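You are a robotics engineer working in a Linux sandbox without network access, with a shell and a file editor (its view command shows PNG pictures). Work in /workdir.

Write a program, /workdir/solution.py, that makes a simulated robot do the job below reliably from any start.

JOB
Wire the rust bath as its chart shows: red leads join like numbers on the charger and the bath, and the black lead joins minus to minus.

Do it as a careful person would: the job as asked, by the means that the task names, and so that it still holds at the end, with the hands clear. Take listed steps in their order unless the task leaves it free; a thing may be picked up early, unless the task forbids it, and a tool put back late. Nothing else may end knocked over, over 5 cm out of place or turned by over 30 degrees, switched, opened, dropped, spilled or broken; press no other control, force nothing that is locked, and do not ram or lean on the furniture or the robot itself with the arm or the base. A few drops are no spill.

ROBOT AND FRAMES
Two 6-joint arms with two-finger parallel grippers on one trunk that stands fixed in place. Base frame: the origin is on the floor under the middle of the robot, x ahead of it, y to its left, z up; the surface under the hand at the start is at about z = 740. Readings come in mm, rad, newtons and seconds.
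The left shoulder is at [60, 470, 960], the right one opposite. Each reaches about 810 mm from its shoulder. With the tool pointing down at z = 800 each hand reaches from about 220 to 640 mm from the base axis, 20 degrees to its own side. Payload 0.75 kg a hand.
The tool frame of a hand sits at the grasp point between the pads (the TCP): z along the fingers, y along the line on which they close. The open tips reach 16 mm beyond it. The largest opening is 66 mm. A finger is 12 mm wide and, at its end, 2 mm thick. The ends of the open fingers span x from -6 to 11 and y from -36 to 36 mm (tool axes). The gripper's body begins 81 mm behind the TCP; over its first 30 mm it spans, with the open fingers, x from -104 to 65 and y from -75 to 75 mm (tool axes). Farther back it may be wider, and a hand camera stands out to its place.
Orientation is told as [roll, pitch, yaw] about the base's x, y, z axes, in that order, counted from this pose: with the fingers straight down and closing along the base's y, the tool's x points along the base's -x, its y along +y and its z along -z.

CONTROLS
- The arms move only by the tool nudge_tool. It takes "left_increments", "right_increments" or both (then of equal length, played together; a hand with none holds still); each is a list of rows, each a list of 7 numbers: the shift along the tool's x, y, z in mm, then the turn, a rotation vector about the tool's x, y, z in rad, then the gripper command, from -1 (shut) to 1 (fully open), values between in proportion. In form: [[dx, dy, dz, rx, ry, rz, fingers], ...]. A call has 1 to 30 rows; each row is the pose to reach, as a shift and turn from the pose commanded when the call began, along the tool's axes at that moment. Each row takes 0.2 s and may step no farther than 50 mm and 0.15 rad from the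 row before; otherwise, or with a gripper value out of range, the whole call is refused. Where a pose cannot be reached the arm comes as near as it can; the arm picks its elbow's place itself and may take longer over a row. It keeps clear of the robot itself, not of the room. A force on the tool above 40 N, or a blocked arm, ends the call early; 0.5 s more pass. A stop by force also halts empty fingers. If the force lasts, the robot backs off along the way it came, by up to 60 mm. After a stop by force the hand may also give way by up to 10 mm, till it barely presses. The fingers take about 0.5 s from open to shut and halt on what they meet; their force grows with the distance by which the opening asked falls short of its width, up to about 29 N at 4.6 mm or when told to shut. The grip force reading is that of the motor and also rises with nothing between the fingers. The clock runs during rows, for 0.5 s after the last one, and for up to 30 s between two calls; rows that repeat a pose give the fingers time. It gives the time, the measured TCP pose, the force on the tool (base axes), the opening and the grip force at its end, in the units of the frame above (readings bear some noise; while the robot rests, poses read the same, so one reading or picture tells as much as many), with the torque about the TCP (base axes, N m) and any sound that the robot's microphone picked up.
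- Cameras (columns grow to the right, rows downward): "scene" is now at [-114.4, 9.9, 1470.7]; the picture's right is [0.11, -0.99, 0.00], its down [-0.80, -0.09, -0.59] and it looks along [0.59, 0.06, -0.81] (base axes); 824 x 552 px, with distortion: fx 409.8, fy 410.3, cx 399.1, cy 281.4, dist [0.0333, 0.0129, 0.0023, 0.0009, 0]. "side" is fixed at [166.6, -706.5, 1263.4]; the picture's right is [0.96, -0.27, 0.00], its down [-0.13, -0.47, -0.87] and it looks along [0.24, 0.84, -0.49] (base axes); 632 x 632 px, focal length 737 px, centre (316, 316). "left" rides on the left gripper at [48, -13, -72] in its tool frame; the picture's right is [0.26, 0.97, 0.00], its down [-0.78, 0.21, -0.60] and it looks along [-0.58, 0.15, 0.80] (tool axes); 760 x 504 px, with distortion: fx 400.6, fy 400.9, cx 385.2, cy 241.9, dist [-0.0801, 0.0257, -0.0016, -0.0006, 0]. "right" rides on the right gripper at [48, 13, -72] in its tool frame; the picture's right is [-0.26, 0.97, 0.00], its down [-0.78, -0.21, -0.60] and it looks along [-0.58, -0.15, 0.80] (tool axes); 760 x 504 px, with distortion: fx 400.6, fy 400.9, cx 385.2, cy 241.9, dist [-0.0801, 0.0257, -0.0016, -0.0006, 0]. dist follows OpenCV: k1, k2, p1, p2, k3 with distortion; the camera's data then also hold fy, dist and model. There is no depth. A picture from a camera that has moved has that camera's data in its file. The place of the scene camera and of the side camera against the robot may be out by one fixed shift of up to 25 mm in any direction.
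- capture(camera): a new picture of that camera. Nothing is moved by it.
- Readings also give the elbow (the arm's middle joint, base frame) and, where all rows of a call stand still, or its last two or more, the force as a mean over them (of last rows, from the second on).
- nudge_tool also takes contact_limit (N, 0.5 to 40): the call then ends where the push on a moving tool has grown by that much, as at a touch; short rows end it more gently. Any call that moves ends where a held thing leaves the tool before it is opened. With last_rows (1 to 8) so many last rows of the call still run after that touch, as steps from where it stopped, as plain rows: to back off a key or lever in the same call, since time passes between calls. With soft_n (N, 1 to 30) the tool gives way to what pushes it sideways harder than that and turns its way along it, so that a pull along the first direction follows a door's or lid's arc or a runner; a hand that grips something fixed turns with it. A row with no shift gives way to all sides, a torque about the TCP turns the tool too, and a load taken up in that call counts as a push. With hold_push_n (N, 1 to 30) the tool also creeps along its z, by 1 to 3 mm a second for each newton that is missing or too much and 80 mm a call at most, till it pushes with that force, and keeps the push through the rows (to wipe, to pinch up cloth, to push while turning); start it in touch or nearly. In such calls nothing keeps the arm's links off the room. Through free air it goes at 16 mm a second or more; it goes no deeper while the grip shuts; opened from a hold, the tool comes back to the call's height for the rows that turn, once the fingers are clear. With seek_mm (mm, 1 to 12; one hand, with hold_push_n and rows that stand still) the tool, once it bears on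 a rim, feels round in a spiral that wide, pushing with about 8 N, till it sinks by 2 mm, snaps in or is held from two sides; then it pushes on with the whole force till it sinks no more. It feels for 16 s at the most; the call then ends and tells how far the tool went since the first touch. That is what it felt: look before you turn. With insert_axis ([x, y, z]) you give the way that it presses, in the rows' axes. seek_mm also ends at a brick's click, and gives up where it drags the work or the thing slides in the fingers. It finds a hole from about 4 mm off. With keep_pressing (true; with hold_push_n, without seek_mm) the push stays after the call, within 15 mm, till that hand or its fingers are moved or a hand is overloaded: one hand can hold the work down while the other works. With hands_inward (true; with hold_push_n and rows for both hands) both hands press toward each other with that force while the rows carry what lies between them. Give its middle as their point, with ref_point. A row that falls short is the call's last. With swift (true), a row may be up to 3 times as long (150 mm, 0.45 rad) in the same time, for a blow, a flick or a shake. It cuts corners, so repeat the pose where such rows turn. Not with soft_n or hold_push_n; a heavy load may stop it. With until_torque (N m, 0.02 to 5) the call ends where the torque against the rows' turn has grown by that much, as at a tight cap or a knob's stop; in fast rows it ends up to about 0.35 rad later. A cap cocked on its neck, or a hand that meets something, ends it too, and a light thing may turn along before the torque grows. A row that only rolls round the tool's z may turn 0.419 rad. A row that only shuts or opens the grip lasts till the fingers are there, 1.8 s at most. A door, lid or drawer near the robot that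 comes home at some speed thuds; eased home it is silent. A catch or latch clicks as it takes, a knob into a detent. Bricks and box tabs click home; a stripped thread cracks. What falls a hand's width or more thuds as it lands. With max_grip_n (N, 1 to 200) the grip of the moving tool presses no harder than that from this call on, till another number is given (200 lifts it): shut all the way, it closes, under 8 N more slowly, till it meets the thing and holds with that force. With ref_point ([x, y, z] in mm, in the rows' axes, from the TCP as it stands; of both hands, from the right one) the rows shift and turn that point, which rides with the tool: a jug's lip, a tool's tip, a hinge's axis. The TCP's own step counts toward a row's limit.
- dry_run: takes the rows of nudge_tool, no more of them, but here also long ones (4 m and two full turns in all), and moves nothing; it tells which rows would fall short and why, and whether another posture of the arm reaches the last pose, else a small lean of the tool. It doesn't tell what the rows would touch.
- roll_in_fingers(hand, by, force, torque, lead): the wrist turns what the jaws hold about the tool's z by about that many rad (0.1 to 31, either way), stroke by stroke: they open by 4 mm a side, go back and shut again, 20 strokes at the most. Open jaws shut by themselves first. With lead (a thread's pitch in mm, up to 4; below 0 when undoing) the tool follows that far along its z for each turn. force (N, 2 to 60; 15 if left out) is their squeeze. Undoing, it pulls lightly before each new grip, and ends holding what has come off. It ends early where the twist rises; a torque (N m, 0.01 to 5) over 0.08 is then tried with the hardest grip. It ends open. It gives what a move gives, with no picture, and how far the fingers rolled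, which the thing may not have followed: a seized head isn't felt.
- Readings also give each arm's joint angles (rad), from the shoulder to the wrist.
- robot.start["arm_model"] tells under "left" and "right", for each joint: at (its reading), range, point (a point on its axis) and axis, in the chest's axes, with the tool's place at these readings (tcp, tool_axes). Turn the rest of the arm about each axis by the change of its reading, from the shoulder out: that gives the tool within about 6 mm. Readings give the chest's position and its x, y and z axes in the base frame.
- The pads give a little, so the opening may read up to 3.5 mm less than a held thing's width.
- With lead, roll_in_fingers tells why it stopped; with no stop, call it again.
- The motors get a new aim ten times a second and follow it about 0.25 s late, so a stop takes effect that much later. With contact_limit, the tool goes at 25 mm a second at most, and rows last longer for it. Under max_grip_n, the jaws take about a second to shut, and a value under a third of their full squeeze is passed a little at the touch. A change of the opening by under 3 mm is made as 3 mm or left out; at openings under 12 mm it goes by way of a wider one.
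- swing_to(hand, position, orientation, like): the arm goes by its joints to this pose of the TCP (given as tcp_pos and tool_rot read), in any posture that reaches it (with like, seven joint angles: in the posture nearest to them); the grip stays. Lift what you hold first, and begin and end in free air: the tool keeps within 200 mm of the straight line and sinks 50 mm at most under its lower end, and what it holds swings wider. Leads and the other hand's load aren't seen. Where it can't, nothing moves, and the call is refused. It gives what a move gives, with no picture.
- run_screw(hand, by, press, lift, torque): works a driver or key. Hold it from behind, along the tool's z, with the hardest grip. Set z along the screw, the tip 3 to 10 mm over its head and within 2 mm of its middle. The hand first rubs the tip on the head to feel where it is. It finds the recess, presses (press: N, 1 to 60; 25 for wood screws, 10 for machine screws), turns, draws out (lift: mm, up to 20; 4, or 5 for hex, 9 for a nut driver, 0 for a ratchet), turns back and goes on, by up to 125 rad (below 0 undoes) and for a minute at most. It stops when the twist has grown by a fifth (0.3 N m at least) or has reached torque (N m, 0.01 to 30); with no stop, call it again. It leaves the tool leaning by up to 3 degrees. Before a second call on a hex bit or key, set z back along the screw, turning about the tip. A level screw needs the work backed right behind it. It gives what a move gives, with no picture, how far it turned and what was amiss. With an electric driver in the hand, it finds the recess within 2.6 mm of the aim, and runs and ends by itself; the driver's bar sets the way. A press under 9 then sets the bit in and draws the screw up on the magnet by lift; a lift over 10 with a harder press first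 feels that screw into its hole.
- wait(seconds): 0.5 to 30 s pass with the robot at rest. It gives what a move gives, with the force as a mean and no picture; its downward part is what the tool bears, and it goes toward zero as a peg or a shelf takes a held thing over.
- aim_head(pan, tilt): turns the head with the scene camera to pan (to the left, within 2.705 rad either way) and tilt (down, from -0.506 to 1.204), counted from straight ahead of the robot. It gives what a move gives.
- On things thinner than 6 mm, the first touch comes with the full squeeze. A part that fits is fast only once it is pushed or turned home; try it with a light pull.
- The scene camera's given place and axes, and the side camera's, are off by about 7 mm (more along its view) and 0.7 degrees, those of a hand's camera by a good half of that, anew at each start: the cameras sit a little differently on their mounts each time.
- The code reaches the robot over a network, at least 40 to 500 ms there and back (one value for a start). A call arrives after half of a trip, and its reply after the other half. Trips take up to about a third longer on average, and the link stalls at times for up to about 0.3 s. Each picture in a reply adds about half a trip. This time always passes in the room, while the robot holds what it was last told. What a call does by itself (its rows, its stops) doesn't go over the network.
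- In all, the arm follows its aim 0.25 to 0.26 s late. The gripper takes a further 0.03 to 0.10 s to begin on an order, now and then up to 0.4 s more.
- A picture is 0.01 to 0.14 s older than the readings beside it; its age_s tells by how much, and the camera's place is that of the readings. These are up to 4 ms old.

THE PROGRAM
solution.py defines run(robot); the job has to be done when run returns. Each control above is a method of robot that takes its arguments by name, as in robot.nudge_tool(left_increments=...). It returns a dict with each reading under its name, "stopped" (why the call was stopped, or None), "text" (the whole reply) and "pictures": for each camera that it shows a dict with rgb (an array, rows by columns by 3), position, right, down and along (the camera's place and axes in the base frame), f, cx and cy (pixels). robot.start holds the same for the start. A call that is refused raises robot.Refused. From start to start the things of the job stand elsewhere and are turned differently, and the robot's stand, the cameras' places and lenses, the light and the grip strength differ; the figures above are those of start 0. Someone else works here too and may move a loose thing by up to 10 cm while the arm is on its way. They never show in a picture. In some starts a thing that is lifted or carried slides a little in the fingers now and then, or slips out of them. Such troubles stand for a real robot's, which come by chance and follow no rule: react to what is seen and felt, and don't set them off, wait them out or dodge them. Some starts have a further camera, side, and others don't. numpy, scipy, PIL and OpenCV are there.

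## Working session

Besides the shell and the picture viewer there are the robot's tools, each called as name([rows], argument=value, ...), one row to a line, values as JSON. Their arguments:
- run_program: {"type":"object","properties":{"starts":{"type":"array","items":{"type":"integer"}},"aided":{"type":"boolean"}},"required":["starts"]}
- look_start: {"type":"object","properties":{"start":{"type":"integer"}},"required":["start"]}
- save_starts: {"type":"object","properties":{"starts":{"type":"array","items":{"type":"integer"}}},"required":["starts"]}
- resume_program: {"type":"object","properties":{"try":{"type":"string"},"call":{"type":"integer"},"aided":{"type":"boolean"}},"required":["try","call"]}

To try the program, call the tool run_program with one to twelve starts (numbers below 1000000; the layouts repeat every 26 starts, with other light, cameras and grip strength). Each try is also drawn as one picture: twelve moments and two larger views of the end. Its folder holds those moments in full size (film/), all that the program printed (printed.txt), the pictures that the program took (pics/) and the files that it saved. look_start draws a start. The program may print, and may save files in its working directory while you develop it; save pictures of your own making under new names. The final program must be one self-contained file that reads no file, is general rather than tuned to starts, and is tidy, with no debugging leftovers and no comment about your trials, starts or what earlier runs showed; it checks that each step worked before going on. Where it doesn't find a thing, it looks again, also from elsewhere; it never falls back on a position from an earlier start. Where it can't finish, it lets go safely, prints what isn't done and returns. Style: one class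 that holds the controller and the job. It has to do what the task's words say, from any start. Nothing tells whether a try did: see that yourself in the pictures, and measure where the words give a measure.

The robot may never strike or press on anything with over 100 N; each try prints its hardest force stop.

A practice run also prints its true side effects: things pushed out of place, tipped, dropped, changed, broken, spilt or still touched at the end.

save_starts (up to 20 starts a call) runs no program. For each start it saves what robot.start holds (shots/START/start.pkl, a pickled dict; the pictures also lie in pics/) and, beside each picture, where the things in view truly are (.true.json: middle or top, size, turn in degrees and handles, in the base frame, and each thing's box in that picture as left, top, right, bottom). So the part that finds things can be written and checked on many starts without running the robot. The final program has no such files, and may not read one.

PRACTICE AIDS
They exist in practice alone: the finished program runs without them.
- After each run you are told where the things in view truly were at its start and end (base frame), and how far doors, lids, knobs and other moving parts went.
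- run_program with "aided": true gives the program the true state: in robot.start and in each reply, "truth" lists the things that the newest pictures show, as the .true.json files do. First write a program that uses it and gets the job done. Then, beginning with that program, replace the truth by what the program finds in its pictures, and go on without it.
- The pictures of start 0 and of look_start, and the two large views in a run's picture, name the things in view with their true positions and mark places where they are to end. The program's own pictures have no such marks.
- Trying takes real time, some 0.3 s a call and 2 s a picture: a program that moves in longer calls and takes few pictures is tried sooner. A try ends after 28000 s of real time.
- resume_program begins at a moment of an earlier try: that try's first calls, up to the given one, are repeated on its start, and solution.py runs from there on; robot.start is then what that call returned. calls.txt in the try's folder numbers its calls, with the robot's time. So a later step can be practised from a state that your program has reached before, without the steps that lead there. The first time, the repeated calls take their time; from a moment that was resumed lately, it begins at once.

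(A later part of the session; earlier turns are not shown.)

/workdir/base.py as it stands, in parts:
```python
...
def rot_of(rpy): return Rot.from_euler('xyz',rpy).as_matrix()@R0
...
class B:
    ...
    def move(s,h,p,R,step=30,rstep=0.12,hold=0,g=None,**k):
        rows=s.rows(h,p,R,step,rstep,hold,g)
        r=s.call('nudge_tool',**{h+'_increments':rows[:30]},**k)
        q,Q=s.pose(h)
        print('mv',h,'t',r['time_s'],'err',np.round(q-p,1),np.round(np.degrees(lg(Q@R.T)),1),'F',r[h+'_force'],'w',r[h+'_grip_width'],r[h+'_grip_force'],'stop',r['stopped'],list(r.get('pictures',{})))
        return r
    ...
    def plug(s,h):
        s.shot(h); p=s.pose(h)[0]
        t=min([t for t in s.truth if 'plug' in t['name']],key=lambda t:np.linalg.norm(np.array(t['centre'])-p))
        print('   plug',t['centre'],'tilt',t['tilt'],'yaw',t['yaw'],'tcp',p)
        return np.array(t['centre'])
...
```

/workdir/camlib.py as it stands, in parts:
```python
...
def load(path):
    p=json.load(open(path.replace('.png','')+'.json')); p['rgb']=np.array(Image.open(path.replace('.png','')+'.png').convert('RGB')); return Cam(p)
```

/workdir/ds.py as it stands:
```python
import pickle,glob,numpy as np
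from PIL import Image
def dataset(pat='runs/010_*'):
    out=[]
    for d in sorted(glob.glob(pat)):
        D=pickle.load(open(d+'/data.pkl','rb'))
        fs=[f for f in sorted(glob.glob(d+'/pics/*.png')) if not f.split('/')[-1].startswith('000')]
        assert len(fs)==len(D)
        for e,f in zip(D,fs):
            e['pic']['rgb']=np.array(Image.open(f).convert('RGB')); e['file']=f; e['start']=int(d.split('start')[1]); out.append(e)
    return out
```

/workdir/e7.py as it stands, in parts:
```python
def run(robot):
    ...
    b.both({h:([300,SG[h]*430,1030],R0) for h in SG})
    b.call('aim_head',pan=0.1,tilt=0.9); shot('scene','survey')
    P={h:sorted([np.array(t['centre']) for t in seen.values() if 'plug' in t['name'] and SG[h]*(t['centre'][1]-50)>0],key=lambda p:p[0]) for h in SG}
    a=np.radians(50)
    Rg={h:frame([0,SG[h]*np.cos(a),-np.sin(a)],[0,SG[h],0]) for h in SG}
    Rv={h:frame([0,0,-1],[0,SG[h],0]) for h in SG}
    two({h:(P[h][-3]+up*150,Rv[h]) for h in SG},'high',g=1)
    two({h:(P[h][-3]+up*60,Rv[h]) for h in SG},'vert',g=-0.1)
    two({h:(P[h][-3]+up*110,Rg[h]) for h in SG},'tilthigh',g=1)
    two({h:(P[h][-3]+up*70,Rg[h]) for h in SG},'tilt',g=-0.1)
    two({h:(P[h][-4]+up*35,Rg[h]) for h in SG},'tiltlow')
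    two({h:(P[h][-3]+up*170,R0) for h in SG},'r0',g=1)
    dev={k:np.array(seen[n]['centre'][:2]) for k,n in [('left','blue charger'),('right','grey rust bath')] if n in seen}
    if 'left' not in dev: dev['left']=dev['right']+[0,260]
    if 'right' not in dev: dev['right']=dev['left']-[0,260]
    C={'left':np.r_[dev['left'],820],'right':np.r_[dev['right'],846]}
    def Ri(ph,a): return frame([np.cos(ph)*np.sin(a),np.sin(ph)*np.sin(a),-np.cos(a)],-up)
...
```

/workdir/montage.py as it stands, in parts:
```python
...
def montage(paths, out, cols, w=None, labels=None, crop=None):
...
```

View /workdir/v/a.png

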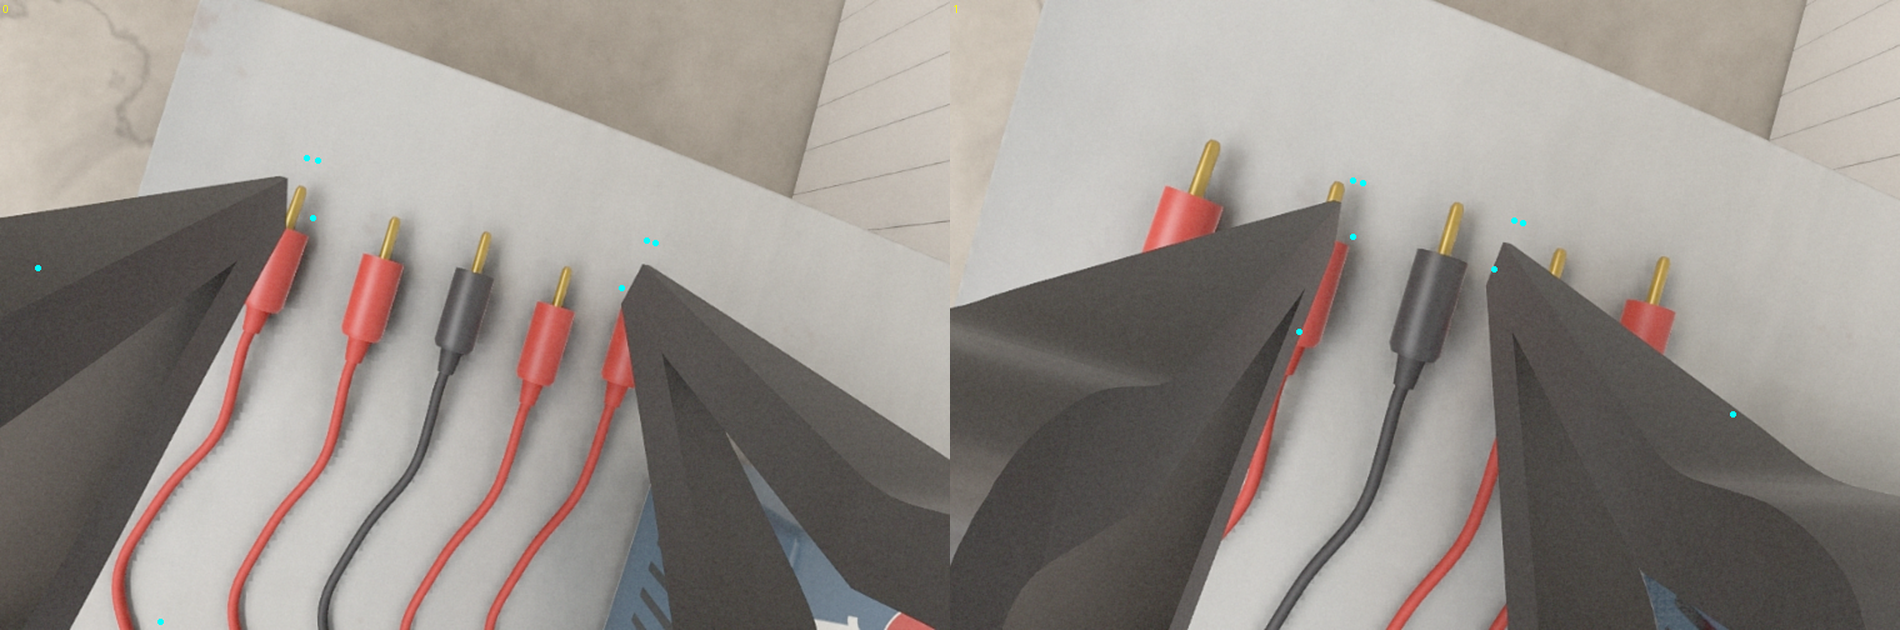

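```bash
cd /workdir; cat > vis.py <<'E'
from types import SimpleNamespace as Bag
import cv2
import numpy as np
from scipy.spatial.transform import Rotation

UP = np.array([0., 0., 1.])
RED, GOLD, DARK, GREEN, BLUE, WHITE = range(6)


def unit(v):
    v = np.asarray(v, float)
    return v / np.maximum(np.linalg.norm(v, axis=-1, keepdims=True), 1e-9)


def turn(v):
    return Rotation.from_rotvec(v).as_matrix()


def turn_of(R):
    return Rotation.from_matrix(R).as_rotvec()


def ramp(v, low, high):
    return np.clip((v - low) / (high - low), 0, 1)


def make_view(pic):
    """A picture with its camera, its edge channels and its colour classes."""
    u, _, vt = np.linalg.svd(np.stack([pic["right"], pic["down"], pic["along"]], 1))
    r, g, b = cv2.split(cv2.GaussianBlur(pic["rgb"].astype(np.float32), (0, 0), 0.6))
    grey = (r + g + b) / 3
    bright = np.percentile(grey, 85)
    red = ramp((r - np.maximum(g, b)) / (r + 30), 0.24, 0.42)
    gold = ramp((g - b) / (g + 30), 0.27, 0.40) * (1 - red)
    blue = ramp((b - r) / (b + 30), 0.08, 0.22)
    pale = 1 - np.maximum(np.maximum(red, gold), blue)
    return Bag(rgb=pic["rgb"], p=np.array(pic["position"], float), R=u @ vt,
               f=np.array([pic["f"], pic.get("fy", pic["f"])]), c=np.array([pic["cx"], pic["cy"]]),
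               dist=np.array(pic.get("dist", np.zeros(5)), float),
               edge=np.stack([r - g, 1.5 * (g - b), -grey, g, 1.5 * (b - r), np.minimum(g, r)]),
               paint=np.stack([red, gold, ramp(grey / bright, 0.58, 0.42) * pale, 0 * red, blue,
                               ramp(grey / bright, 0.75, 0.95) * pale]))


def project(view, points):
    q = (np.asarray(points, float) - view.p) @ view.R
    depth = np.maximum(q[..., 2], 1e-3)
    x, y = np.clip(q[..., 0] / depth, -2, 2), np.clip(q[..., 1] / depth, -2, 2)
    k1, k2, p1, p2, k3 = view.dist
    r2 = x * x + y * y
    k = 1 + r2 * (k1 + r2 * (k2 + r2 * k3))
    return view.c + view.f * np.stack([x * k + 2 * p1 * x * y + p2 * (r2 + 2 * x * x),
                                       y * k + p1 * (r2 + 2 * y * y) + 2 * p2 * x * y], -1)


def rays(view, pixels):
    K = np.array([[view.f[0], 0, view.c[0]], [0, view.f[1], view.c[1]], [0, 0, 1]])
    n = cv2.undistortPoints(np.asarray(pixels, float).reshape(-1, 1, 2), K, view.dist)[:, 0]
    return np.c_[n, np.ones(len(n))] @ view.R.T


def on_level(view, pixels, z):
    r = rays(view, pixels)
    return view.p + r * (z - view.p[2]) / np.minimum(r[:, 2:], -1e-3)


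def inside(view, px, rim=1):
    h, w = view.rgb.shape[:2]
    return (px[..., 0] >= rim) & (px[..., 0] < w - 1 - rim) & (px[..., 1] >= rim) & (px[..., 1] < h - 1 - rim)


def sample(stack, layer, px):
    x = np.clip(px[..., 0], 0, stack.shape[2] - 1.001)
    y = np.clip(px[..., 1], 0, stack.shape[1] - 1.001)
    i, j = y.astype(int), x.astype(int)
    x, y = x - j, y - i
    return ((stack[layer, i, j] * (1 - x) + stack[layer, i, j + 1] * x) * (1 - y)
            + (stack[layer, i + 1, j] * (1 - x) + stack[layer, i + 1, j + 1] * x) * y)


def find_edges(view, outline, reach):
    """For each outline point, the nearest place along its normal where its channel falls."""
    points, along, layer = outline[:, :3], outline[:, 3:6], outline[:, 6].astype(int)
    px = project(view, points)
    t = unit(project(view, points + 0.05 * along) - px)
    normal = np.stack([-t[:, 1], t[:, 0]], 1)
    steps = np.arange(-reach - 1.5, reach + 1.6, 0.5)
    line = px[:, None] + normal[:, None] * steps[:, None]
    profile = sum(sample(view.edge, layer[:, None], line + k * t[:, None]) for k in (-1, 0, 1)) / 3
    fall = profile[:, :-4] - profile[:, 4:]
    steps = steps[2:-2]
    peak = (fall[:, 1:-1] >= fall[:, :-2]) & (fall[:, 1:-1] >= fall[:, 2:]) & inside(view, line[:, 3:-3], 2)
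    merit = np.where(peak, np.sqrt(np.maximum(fall[:, 1:-1], 0)) * (1 - 0.4 * (steps[1:-1] / reach) ** 2), 0)
    k, n = merit.argmax(1) + 1, np.arange(len(px))
    a, b, c = fall[n, k - 1], fall[n, k], fall[n, k + 1]
    offset = steps[k] + 0.25 * np.clip((a - c) / np.minimum(a - 2 * b + c, -1e-6), -1, 1)
    return px + normal * offset[:, None], normal, ramp(b, 8, 28) * (merit.max(1) > 0)


def fit_outline(view, outline_of, spread, reaches, start=None):
    """Fits the parameters of an outline to the picture; spread is their prior deviation about zero."""
    spread = np.asarray(spread, float)
    x = np.zeros(len(spread)) if start is None else np.array(start, float)
    for reach in reaches:
        outline = outline_of(x)
        found, normal, trust = find_edges(view, outline, reach)
        px = project(view, outline[:, :3])
        miss = ((found - px) * normal).sum(1)
        J = np.stack([((project(view, outline_of(x + d)[:, :3]) - px) * normal).sum(1) * 100
                      for d in np.diag(spread / 100)], 1)
        step = np.zeros(len(x))
        for scale in (reach / 2, reach / 3, reach / 4, reach / 5):
            w = trust / (1 + ((miss - J @ step) / max(scale, 0.6)) ** 2) ** 2
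            info = J.T @ (J * w[:, None]) + np.eye(len(x))
            step = np.linalg.solve(info, J.T @ (w * miss) - x / spread)
        x = x + step * spread
    left = miss - J @ step
    return Bag(x=x, good=trust * (np.abs(left) < 1.3), shown=inside(view, px, 3), px=px, miss=left, found=found,
               cov=np.linalg.inv(info) * np.outer(spread, spread))


def polyline(corners, layer, pitch):
    """Outline rows (point, direction, channel) along straight pieces; the inside lies to the left."""
    rows = []
    for a, b in zip(corners[:-1], corners[1:]):
        a, b = np.asarray(a, float), np.asarray(b, float)
        n = max(1, int(np.linalg.norm(b - a) / pitch))
        at = a + (b - a) * (np.arange(n)[:, None] + 0.5) / n
        rows.append(np.c_[at, np.tile(unit(b - a), (n, 1)), np.full(n, layer)])
    return np.vstack(rows)


def circle(x, y, radius, layer, n):
    a = np.arange(n) * 2 * np.pi / n
    return np.c_[x + radius * np.cos(a), y + radius * np.sin(a), 0 * a, -np.sin(a), np.cos(a), 0 * a, np.full(n, layer)]


def placed(outline, p, R):
    return np.c_[outline[:, :3] @ R.T + p, outline[:, 3:6] @ R.T, outline[:, 6]]
E
cat > dbg.py <<'E'
from vis import *
from PIL import Image, ImageDraw
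def draw(view,fits,k=2,box=None,gamma=0.8):
    im=Image.fromarray((255*(view.rgb/255.)**gamma).astype(np.uint8))
    if box=='auto':
        px=np.vstack([f.px[f.shown] for f in fits]); lo=px.min(0)-25; hi=px.max(0)+25
        box=(int(lo[0]),int(lo[1]),int(hi[0]),int(hi[1]))
    box=box or (0,0,im.width,im.height)
    im=im.crop(box); im=im.resize((int(im.width*k),int(im.height*k)),Image.BICUBIC); d=ImageDraw.Draw(im)
    for f in fits:
        for p,g in zip(f.px,f.good):
            u=(p-box[:2]+0.5)*k-0.5
            d.ellipse([u[0]-1,u[1]-1,u[0]+1,u[1]+1],fill=(0,255,0) if g>0.4 else (255,0,255))
    return im
E
cat > cal_f.py <<'E'
from ds import *; from dbg import *; from base import rot_of; from montage import montage
from scipy.optimize import least_squares
np.set_printoptions(precision=2,suppress=True,linewidth=200)
D=[e for e in dataset() if e['tag'] in('tilthigh','tilt','tiltlow','vert','high','dev25','devfar')]
def seg(a,b,n,lo=.12,hi=.88):
    a,b=np.array(a,float),np.array(b,float); t=np.linspace(lo,hi,n)[:,None]
    return np.c_[a+(b-a)*t,np.tile(unit(b-a),(n,1)),np.full(n,DARK)]
def fingers(m,w):
    xa,xc,th,xd,yd,xe,ye,y0,zt=m; out=[]
    for s in(1,-1):
        P=lambda x,y,z:(x,s*(w/2+y0+y),z)
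        a,b,c,d,e=P(xa,th,zt),P(xa,0,zt),P(xc,0,zt),P(xd,yd,-20),P(xe,ye,-15)
        o=np.vstack([seg(e,a,14,0,.95),seg(b,c,5,.2,.8),seg(c,d,14,.05,1)])
        o[:,3:6]*=s; out.append(o)
    return np.vstack(out)
m=np.array([7,-5,2,-16,0,17,12,0,16.])
keys=sorted({(e['start'],e['cam']) for e in D}); X={k:np.zeros(6) for k in keys}
for e in D:
    h=e['cam']; v=e['v']=make_view(e['pic']); s=1 if h=='left' else -1
    v.p=np.array([48.45,-12.4*s,-72.8]); v.R=Rotation.from_matrix(np.array([[0.256*s,-0.7766,-0.5756],[0.9667,0.206*s,0.152*s],[0,-0.5954,0.8035]])).as_matrix()
    e['w']=e['read'][h+'_grip_width']
sp=np.array([3,3,3,.005,.005,.005])
def out(m,w,x,v): 
    R=turn(x[3:]); return placed(fingers(m,w),x[:3]+v.p-R@v.p,R)
for it,reach in enumerate([40,25,15,8,5,3,3]):
    obs=[(e,)+find_edges(e['v'],out(m,e['w'],X[e['start'],e['cam']],e['v']),reach) for e in D]
    def res(z):
        mm=z[:9]; xs=z[9:].reshape(-1,6); r=[(mm-m)*[0,0,.5,0,0,0,0,0,0],(xs/sp).ravel()*.5]
        for e,f,n,t in obs:
            q=((project(e['v'],out(mm,e['w'],xs[keys.index((e['start'],e['cam']))],e['v'])[:,:3])-f)*n).sum(1)
            sc=max(reach/5,.6); r.append(t*q/(1+(q/sc)**2)**.4)
        return np.concatenate(r)
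    r=least_squares(res,np.r_[m,np.concatenate([X[k] for k in keys])],max_nfev=5,x_scale=np.r_[np.ones(9),np.tile(sp,len(keys))]); m=r.x[:9]
    X=dict(zip(keys,r.x[9:].reshape(-1,6))); print(reach,m,np.sqrt(np.mean(r.fun**2)))
for k in keys: print(k,X[k][:3],np.degrees(X[k][3:]))
ims=[]
for e in D[:8]:
    f=fit_outline(e['v'],lambda x:out(m,e['w'],x,e['v']),sp,[30,20,10,5,3,2]); print(e['tag'],f.x[:3],f.good.mean()); ims.append(draw(e['v'],[f],k=.6))
montage(ims,'v/a.png',4)
E
time python3 cal_f.py
```

```text
40 [ 7.53 -2.31  2.06 -7.12  3.86  4.97 10.04  0.04 -8.41] 4.3159545718505425
25 [  7.83  -2.23   1.91 -12.41   5.92   6.31  18.94   0.02   6.07] 1.3896910087892023
15 [  6.82  -2.72   2.8  -14.08   3.72  15.11   9.49  -0.02  11.17] 0.968020663848826
8 [  7.91  -1.85   2.08 -12.86   3.02  13.57  12.46  -0.02  10.47] 0.46385137086249273
5 [  8.06  -1.8    1.95 -14.1    3.41  13.97  14.54  -0.04  14.07] 0.31471036916748985
3 [  8.08  -1.76   2.   -14.17   3.44  13.96  14.79  -0.05  14.31] 0.22204668462349278
3 [  8.16  -1.7    1.99 -14.21   3.47  14.09  14.94  -0.05  14.62] 0.2141956243035379
(3, 'left') [-1.06 -3.39 -7.08] [-0.26  0.32  0.08]
(3, 'right') [-5.71  1.74  2.97] [-0.1  -0.2   0.03]
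(6, 'left') [-3.17 -0.04 -0.77] [-0.35  0.14  0.14]
(6, 'right') [-4.19  2.56  6.53] [-0.07 -0.17 -0.65]
(15, 'left') [ 2.36 -2.63 -3.15] [0.6  0.28 0.28]
(15, 'right') [ 2.77 -0.62 -1.54] [0.38 0.2  0.57]
(17, 'left') [ 2.32  2.67 -0.14] [ 0.1  -0.24 -0.17]
(17, 'right') [ 8.25  0.34 -5.31] [-0.36 -0.03  0.07]
(20, 'left') [0.85 1.86 3.39] [-0.05 -0.09  0.04]
(20, 'right') [-2.4  -4.08  6.69] [-0.06  0.02  0.15]
(22, 'left') [ 2.48 -1.99 -3.04] [ 0.32 -0.05  0.43]
(22, 'right') [-2.54  3.19  0.66] [ 0.2  -0.19  0.5 ]
high [ 2.48 -3.33 -2.82] 0.8939393939393939
high [ 4.26 -2.27  4.16] 0.9023230055516616
vert [ 2.42 -3.26 -2.8 ] 0.9932708111287254
vert [ 4.19 -2.22  4.11] 0.8870337733004519
tilthigh [ 2.44 -3.37 -2.95] 0.9513139750765541
tilthigh [ 4.23 -2.32  4.1 ] 0.9684918724698138
tilt [ 2.29 -3.28 -2.43] 0.8968404652444203
tilt [ 4.21 -2.27  4.18] 1.0
real	0m56.395s
user	0m58.636s
sys	0m1.358s
```

```bash
cd /workdir; python3 - <<'E'
s=open('cal_f.py').read()
s=s.replace("m=np.array([7,-5,2,-16,0,17,12,0,16.])","m=np.array([8.16,-1.7,2,-14.2,3.47,14.1,14.9,0,14.6])")
s=s.replace("for it,reach in enumerate([40,25,15,8,5,3,3]):","""for k in keys:
    fs=[fit_outline(e['v'],lambda x:out(m,e['w'],x,e['v']),sp,[40,30,20,10,5,3,2]) for e in D if (e['start'],e['cam'])==k]
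    print(k,[round(f.good.mean(),2) for f in fs],np.std([f.x[:3] for f in fs if f.good.mean()>.8],0))
    X[k]=max(fs,key=lambda f:f.good.mean()).x
for it,reach in enumerate([4,3,3]):""").replace("max_nfev=5","max_nfev=8")
s=s[:s.index("ims=[]")]
open('cal_f.py','w').write(s)
E
python3 cal_f.py | sed 's/np.float64//g'
```

```text
(3, 'left') [(0.89), (0.96), (0.96), (0.79), (0.65), (0.93), (1.0)] [0.06 0.09 0.22]
(3, 'right') [(0.92), (0.88), (0.99), (0.84), (0.97), (0.87), (0.97)] [0.32 0.1  0.71]
(6, 'left') [(0.88), (0.95), (0.95), (0.99), (0.65), (0.95), (1.0)] [0.13 0.07 0.28]
(6, 'right') [(0.9), (0.96), (1.0), (0.92), (0.93), (0.96), (0.97)] [0.07 0.13 0.31]
(15, 'left') [(0.89), (0.99), (0.95), (0.9), (0.99), (1.0), (1.0)] [0.19 0.05 0.42]
(15, 'right') [(0.9), (0.89), (0.97), (1.0), (0.98), (0.8), (0.95)] [0.13 0.14 0.36]
(17, 'left') [(0.77), (0.87), (0.96), (0.96), (0.8), (0.91), (1.0)] [0.04 0.03 0.05]
(17, 'right') [(0.84), (0.91), (1.0), (0.97), (0.88), (0.71), (0.95)] [0.15 0.08 0.44]
(20, 'left') [(0.91), (0.98), (0.97), (0.95), (1.0), (0.92), (1.0)] [0.1  0.06 0.27]
(20, 'right') [(0.88), (0.94), (1.0), (0.96), (0.91), (0.54), (0.91)] [0.07 0.07 0.23]
(22, 'left') [(0.68), (0.91), (0.96), (0.92), (0.81), (0.91), (0.98)] [0.15 0.06 0.26]
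(22, 'right') [(0.86), (0.83), (1.0), (0.93), (0.74), (0.95), (0.95)] [0.22 0.05 0.47]
4 [  8.3   -1.57   1.99 -14.4    3.57  14.39  15.32  -0.05  15.49] 0.21916357303485887
3 [  8.29  -1.59   2.   -14.18   3.5   14.27  15.07  -0.06  14.92] 0.19911400098374432
3 [  8.29  -1.58   2.   -14.22   3.51  14.3   15.12  -0.06  15.04] 0.1985897221755006
(3, 'left') [-1.18 -3.43 -7.51] [-0.27  0.31  0.07]
(3, 'right') [-5.84  1.78  2.55] [-0.09 -0.2   0.05]
(6, 'left') [-3.29 -0.06 -1.19] [-0.36  0.13  0.14]
(6, 'right') [-4.3   2.58  6.11] [-0.06 -0.18 -0.64]
(15, 'left') [ 2.24 -2.64 -3.58] [0.6  0.27 0.27]
(15, 'right') [ 4.07 -2.44  3.61] [-0.02  0.19 -0.31]
(17, 'left') [ 2.18  2.63 -0.58] [ 0.08 -0.23 -0.19]
(17, 'right') [ 8.14  0.27 -5.7 ] [-0.37 -0.    0.02]
(20, 'left') [0.74 1.84 2.96] [-0.05 -0.1   0.03]
(20, 'right') [-2.51 -4.03  6.27] [-0.04  0.01  0.17]
(22, 'left') [ 2.36 -1.99 -3.47] [ 0.32 -0.06  0.42]
(22, 'right') [-2.65  3.17  0.23] [ 0.19 -0.19  0.49]
```

```bash
cd /workdir
cat >> vis.py <<'E'


def strip(a, b, n, layer):
    a, b = np.asarray(a, float), np.asarray(b, float)
    at = a + (b - a) * (np.arange(n)[:, None] + 0.5) / n
    return np.c_[at, np.tile(unit(b - a), (n, 1)), np.full(n, layer)]


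def finger_outline(width):
    """The edges of both fingers that the hand's camera sees, in tool axes."""
    parts = []
    for side in (1, -1):
        at = np.array([(14.3, 15.1, -15), (8.5, 2.5, 14), (8, 0, 15), (-1.3, 0, 15), (-2, 0.1, 14), (-14.2, 3.5, -20)])
        at = (at + [0, width / 2, 0]) * [1, side, 1]
        part = np.vstack([strip(at[0], at[1], 14, DARK), strip(at[2], at[3], 5, DARK), strip(at[4], at[5], 14, DARK)])
        part[:, 3:6] *= side
        parts.append(part)
    return np.vstack(parts)


def finger_mask(view, p, R, width):
    mask = np.zeros(view.rgb.shape[:2], np.uint8)
    tip = [(8.3, 0, 15), (8.3, 2, 15), (-1.6, 0, 15), (-25, 6.5, -50), (16, 19, -24), (14.3, 3, -15), (23, 6, -45), (0, 22, -50)]
    root = [(16, 19, -24), (25, 23, -38), (27, 23, -50), (23, 6, -45), (-25, 6.5, -50), (-25, 25, -65), (20, 40, -62), (20, 4, -62)]
    for side in (1, -1):
        for part in (tip, root):
            px = project(view, p + ((np.array(part) + [0, width / 2, 0]) * [1, side, 1]) @ R.T)
            cv2.fillConvexPoly(mask, cv2.convexHull(px.round().astype(np.int32)), 1)
    return cv2.dilate(mask, np.ones((3, 3), np.uint8)).astype(bool)


PLUG = np.array([14., 7.5, 2., 30., 4.5, 3., -24.])


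def plug_outline(eye, centre, axis, colour, m=None):
    """The silhouette of a banana plug seen from eye; centre is the middle of its body, axis points to the pin."""
    half, body, pin, tip, wide, narrow, tail = PLUG if m is None else m
    across = unit(np.cross(centre - eye, axis))
    away = np.cross(axis, across)
    range_ = (centre - eye) @ away
    parts = []
    for s0, r0, s1, r1, n, layer in ((1.5 - half, body, half - 1.5, body, 12, colour), (half + 3, pin, tip - 2, pin, 8, GOLD),
                                     (tail + 1, narrow, -half - 3, 0.7 * wide + 0.3 * narrow, 5, colour)):
        for side in (1, -1):
            lean = r0 / range_
            out = side * across * np.sqrt(1 - lean ** 2) - away * lean
            ends = [centre + s0 * axis + r0 * out, centre + s1 * axis + r1 * out]
            parts.append(strip(*ends[::side], n, layer))
    for s, r, end, angles, layer in ((half, body, 1, (-.95, -.75, -.55, .55, .75, .95), colour), (-half, body, -1, (-1.1, -.9, .9, 1.1), colour)):
        a = np.array(angles)[:, None]
        rim = away * -np.sign((centre + s * axis - eye) @ axis) * end
        at = centre + s * axis + r * (np.sin(a) * across + np.cos(a) * rim)
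        parts.append(np.c_[at, -end * (np.cos(a) * across - np.sin(a) * rim), np.full(len(a), layer)])
    a = np.linspace(-0.9, 0.9, 7)[:, None]
    ball = centre + (tip - pin) * axis
    ahead = np.cross(across, unit(ball - eye))
    parts.append(np.c_[ball + pin * (np.sin(a) * across + np.cos(a) * ahead), np.sin(a) * ahead - np.cos(a) * across, np.full(7, GOLD)])
    return np.vstack(parts)


def plug_score(view, centres, axes, colour):
    """How well plugs at these poses agree with the colours of the picture, from 0 to 1."""
    across = unit(np.cross(centres - view.p, axes))
    groups = (([(s, t) for s in (-11, -5, 0, 5, 11) for t in (-4.5, 0, 4.5)] + [(-19, 0), (-22, 0)], colour, 1),
              ([(21, 0), (24, 0), (27, 0)], GOLD, 1),
              ([(s, t) for s in (-9, 0, 9) for t in (-11, 11)], colour, 0),
              ([(20, -6), (20, 6), (26, -6), (26, 6), (-21, -8), (-21, 8)], colour, 0),
              ([(24, -6), (24, 6), (36, 0)], GOLD, 0))
    score = 1.0
    for spots, layer, wanted in groups:
        s, t = np.array(spots, float).T
        px = project(view, centres[:, None] + s[:, None] * axes[:, None] + t[:, None] * across[:, None])
        seen = inside(view, px) * (1 - sample(view.hidden[None], 0, px))
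        match = 1 - np.abs(sample(view.paint, layer, px) - wanted)
        score = score * ((match * seen).sum(1) + (0.2 if wanted else 0.8) * (1 - seen).sum(1)) / len(s)
    return score


def lying_plugs(view, z=747.5, least=0.3):
    """The plugs that lie level at height z."""
    plugs = []
    for colour in (RED, DARK):
        depth = cv2.distanceTransform(((view.paint[colour] > 0.5) & ~view.hidden).astype(np.uint8), cv2.DIST_L2, 5)
        rows, columns = np.nonzero((depth >= cv2.dilate(depth, np.ones((5, 5), np.uint8))) & (depth > 1.5))
        spots = on_level(view, np.c_[columns, rows], z) if len(rows) else np.zeros((0, 3))
        radius = depth[rows, columns] * ((spots - view.p) @ view.R[:, 2]) / view.f[0]
        keep = (radius > 4) & (radius < 13) & (np.abs(spots[:, 0] - 450) < 330) & (np.abs(spots[:, 1]) < 650)
        tried = []
        for spot in spots[keep][np.argsort(-radius[keep])]:
            if any(np.linalg.norm(spot - t) < 8 for t in tried):
                continue
            tried.append(spot)
            yaw, ahead, aside = (g.ravel() for g in np.meshgrid(np.radians(np.arange(0, 360, 6)), np.arange(-9, 10, 3), (-1.5, 0, 1.5)))
            axes = np.c_[np.cos(yaw), np.sin(yaw), 0 * yaw]
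            centres = spot + ahead[:, None] * axes + aside[:, None] * np.cross(UP, axes)
            score = plug_score(view, centres, axes, colour)
            best = score.argmax()
            if score[best] > least:
                plugs.append(Bag(p=centres[best], axis=axes[best], colour=colour, score=score[best]))
    plugs.sort(key=lambda plug: -plug.score)
    return [a for i, a in enumerate(plugs) if all(np.linalg.norm(a.p - b.p) > 13 for b in plugs[:i])]
E
cat > prep.py <<'E'
from ds import *; from dbg import *; from base import rot_of; from montage import montage
import os
np.set_printoptions(precision=2,suppress=True,linewidth=200)
def nominal(h):
    s=1 if h=='left' else -1
    return np.array([48.45,-12.4*s,-72.8]),Rotation.from_matrix(np.array([[0.256*s,-0.7766,-0.5756],[0.9667,0.206*s,0.152*s],[0,-0.5954,0.8035]])).as_matrix()
def mounts(D):
    if os.path.exists('mounts.pkl'): return pickle.load(open('mounts.pkl','rb'))
    M={}
    for e in D:
        if e['tag'] not in('tilthigh','dev25'): continue
        h=e['cam']; v=make_view(e['pic']); v.p,v.R=p,R=nominal(h); o=finger_outline(e['read'][h+'_grip_width'])
        f=fit_outline(v,lambda x:placed(o,x[:3]+p-turn(x[3:])@p,turn(x[3:])),[4,4,4,.005,.005,.005],[40,30,20,10,5,3,2])
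        Q=turn(f.x[3:]); m=(p-Q.T@f.x[:3],Q.T@R,f.good.mean())
        if m[2]>M.get((e['start'],h),(0,0,0))[2]: M[e['start'],h]=m
    pickle.dump(M,open('mounts.pkl','wb')); return M
def view_of(e,M):
    v=make_view(e['pic']); h=e['cam']; v.hidden=np.zeros(v.rgb.shape[:2],bool)
    if h in('left','right'):
        p=np.array(e['read'][h+'_tcp_pos']); R=rot_of(e['read'][h+'_tool_rot']); m=M[e['start'],h]
        v.p,v.R=p+R@m[0],R@m[1]; v.tcp=(p,R); v.hidden=finger_mask(v,p,R,e['read'][h+'_grip_width'])
    return v
E
cat > t1.py <<'E'
from prep import *
import time
D=dataset(); M=mounts(D); ims=[]
for e in D:
    if e['tag'] not in('survey','high','vert','tilthigh','tilt','tiltlow','r0'): continue
    v=view_of(e,M); t=time.time(); P=lying_plugs(v); t=time.time()-t
    T=np.array([x['centre'] for x in e['truth'] if 'plug' in x['name']])
    if e['start'] in (15,22) or e['tag']=='survey': print(e['start'],e['tag'],e['cam'],len(T),'%.1fs'%t,[(int(p.score*100),int(np.linalg.norm(T-p.p-3*p.axis,axis=1).min())) for p in P])
    if e['start']==15 and e['tag'] in('survey','high','tilt','tiltlow'):
        fs=[]
        for p in P:
            n=np.cross(UP,p.axis)
            fs.append(fit_outline(v,lambda x:plug_outline(v.p,p.p+x[:3],unit(p.axis+x[3]*n+x[4]*UP),p.colour),[3,3,8,.1,.05],[8,5,3,2]))
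        v.rgb=v.rgb.copy(); v.rgb[v.hidden,2]+=60
        ims.append(draw(v,fs,k=.8))
montage(ims[1:],'v/a.png',3)
E
python3 t1.py
```

```text
15 survey scene 10 0.7s []
15 high left 10 0.3s [(100, 11), (93, 7), (33, 14)]
15 high right 10 0.2s [(99, 6), (96, 6), (90, 9), (57, 11), (35, 238), (30, 268)]
15 vert left 10 0.1s [(93, 4), (63, 2), (38, 9)]
15 vert right 10 0.0s [(56, 3), (40, 5)]
15 tilthigh left 10 0.1s [(100, 11), (100, 12), (43, 14), (41, 23)]
15 tilthigh right 10 0.1s [(99, 7), (99, 10), (95, 7), (77, 10)]
15 tilt left 10 0.0s [(91, 20), (42, 15)]
15 tilt right 10 0.0s [(97, 7), (77, 9)]
15 tiltlow left 10 0.0s [(100, 10)]
15 tiltlow right 10 0.0s [(99, 6), (52, 4)]
15 r0 left 10 0.1s [(100, 15), (99, 10), (84, 13), (75, 11)]
15 r0 right 10 0.2s [(92, 8), (60, 11), (35, 7)]
17 survey scene 10 0.4s []
20 survey scene 10 0.6s []
22 survey scene 10 0.6s []
22 high left 10 0.2s [(100, 12), (100, 7), (99, 17), (97, 9), (54, 14)]
22 high right 10 0.2s [(93, 13), (89, 9), (89, 15), (82, 6), (80, 8)]
22 vert left 10 0.1s [(99, 2), (84, 10), (57, 4), (48, 7), (43, 4)]
22 vert right 10 0.1s [(99, 5), (93, 8), (91, 2), (87, 7), (83, 2)]
22 tilthigh left 10 0.1s [(100, 13), (100, 13), (100, 11), (43, 8)]
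22 tilthigh right 10 0.1s [(91, 6), (91, 5), (91, 6), (90, 9)]
22 tilt left 10 0.0s [(96, 10), (44, 7)]
22 tilt right 10 0.0s [(73, 10), (67, 3), (34, 6)]
22 tiltlow left 10 0.0s [(100, 11), (43, 8)]
22 tiltlow right 10 0.0s [(100, 4), (40, 17), (34, 13)]
22 r0 left 10 0.1s [(100, 12), (100, 10), (71, 14)]
22 r0 right 10 0.2s [(69, 8), (65, 9), (41, 7)]
3 survey scene 10 0.7s []
6 survey scene 10 0.7s []
```

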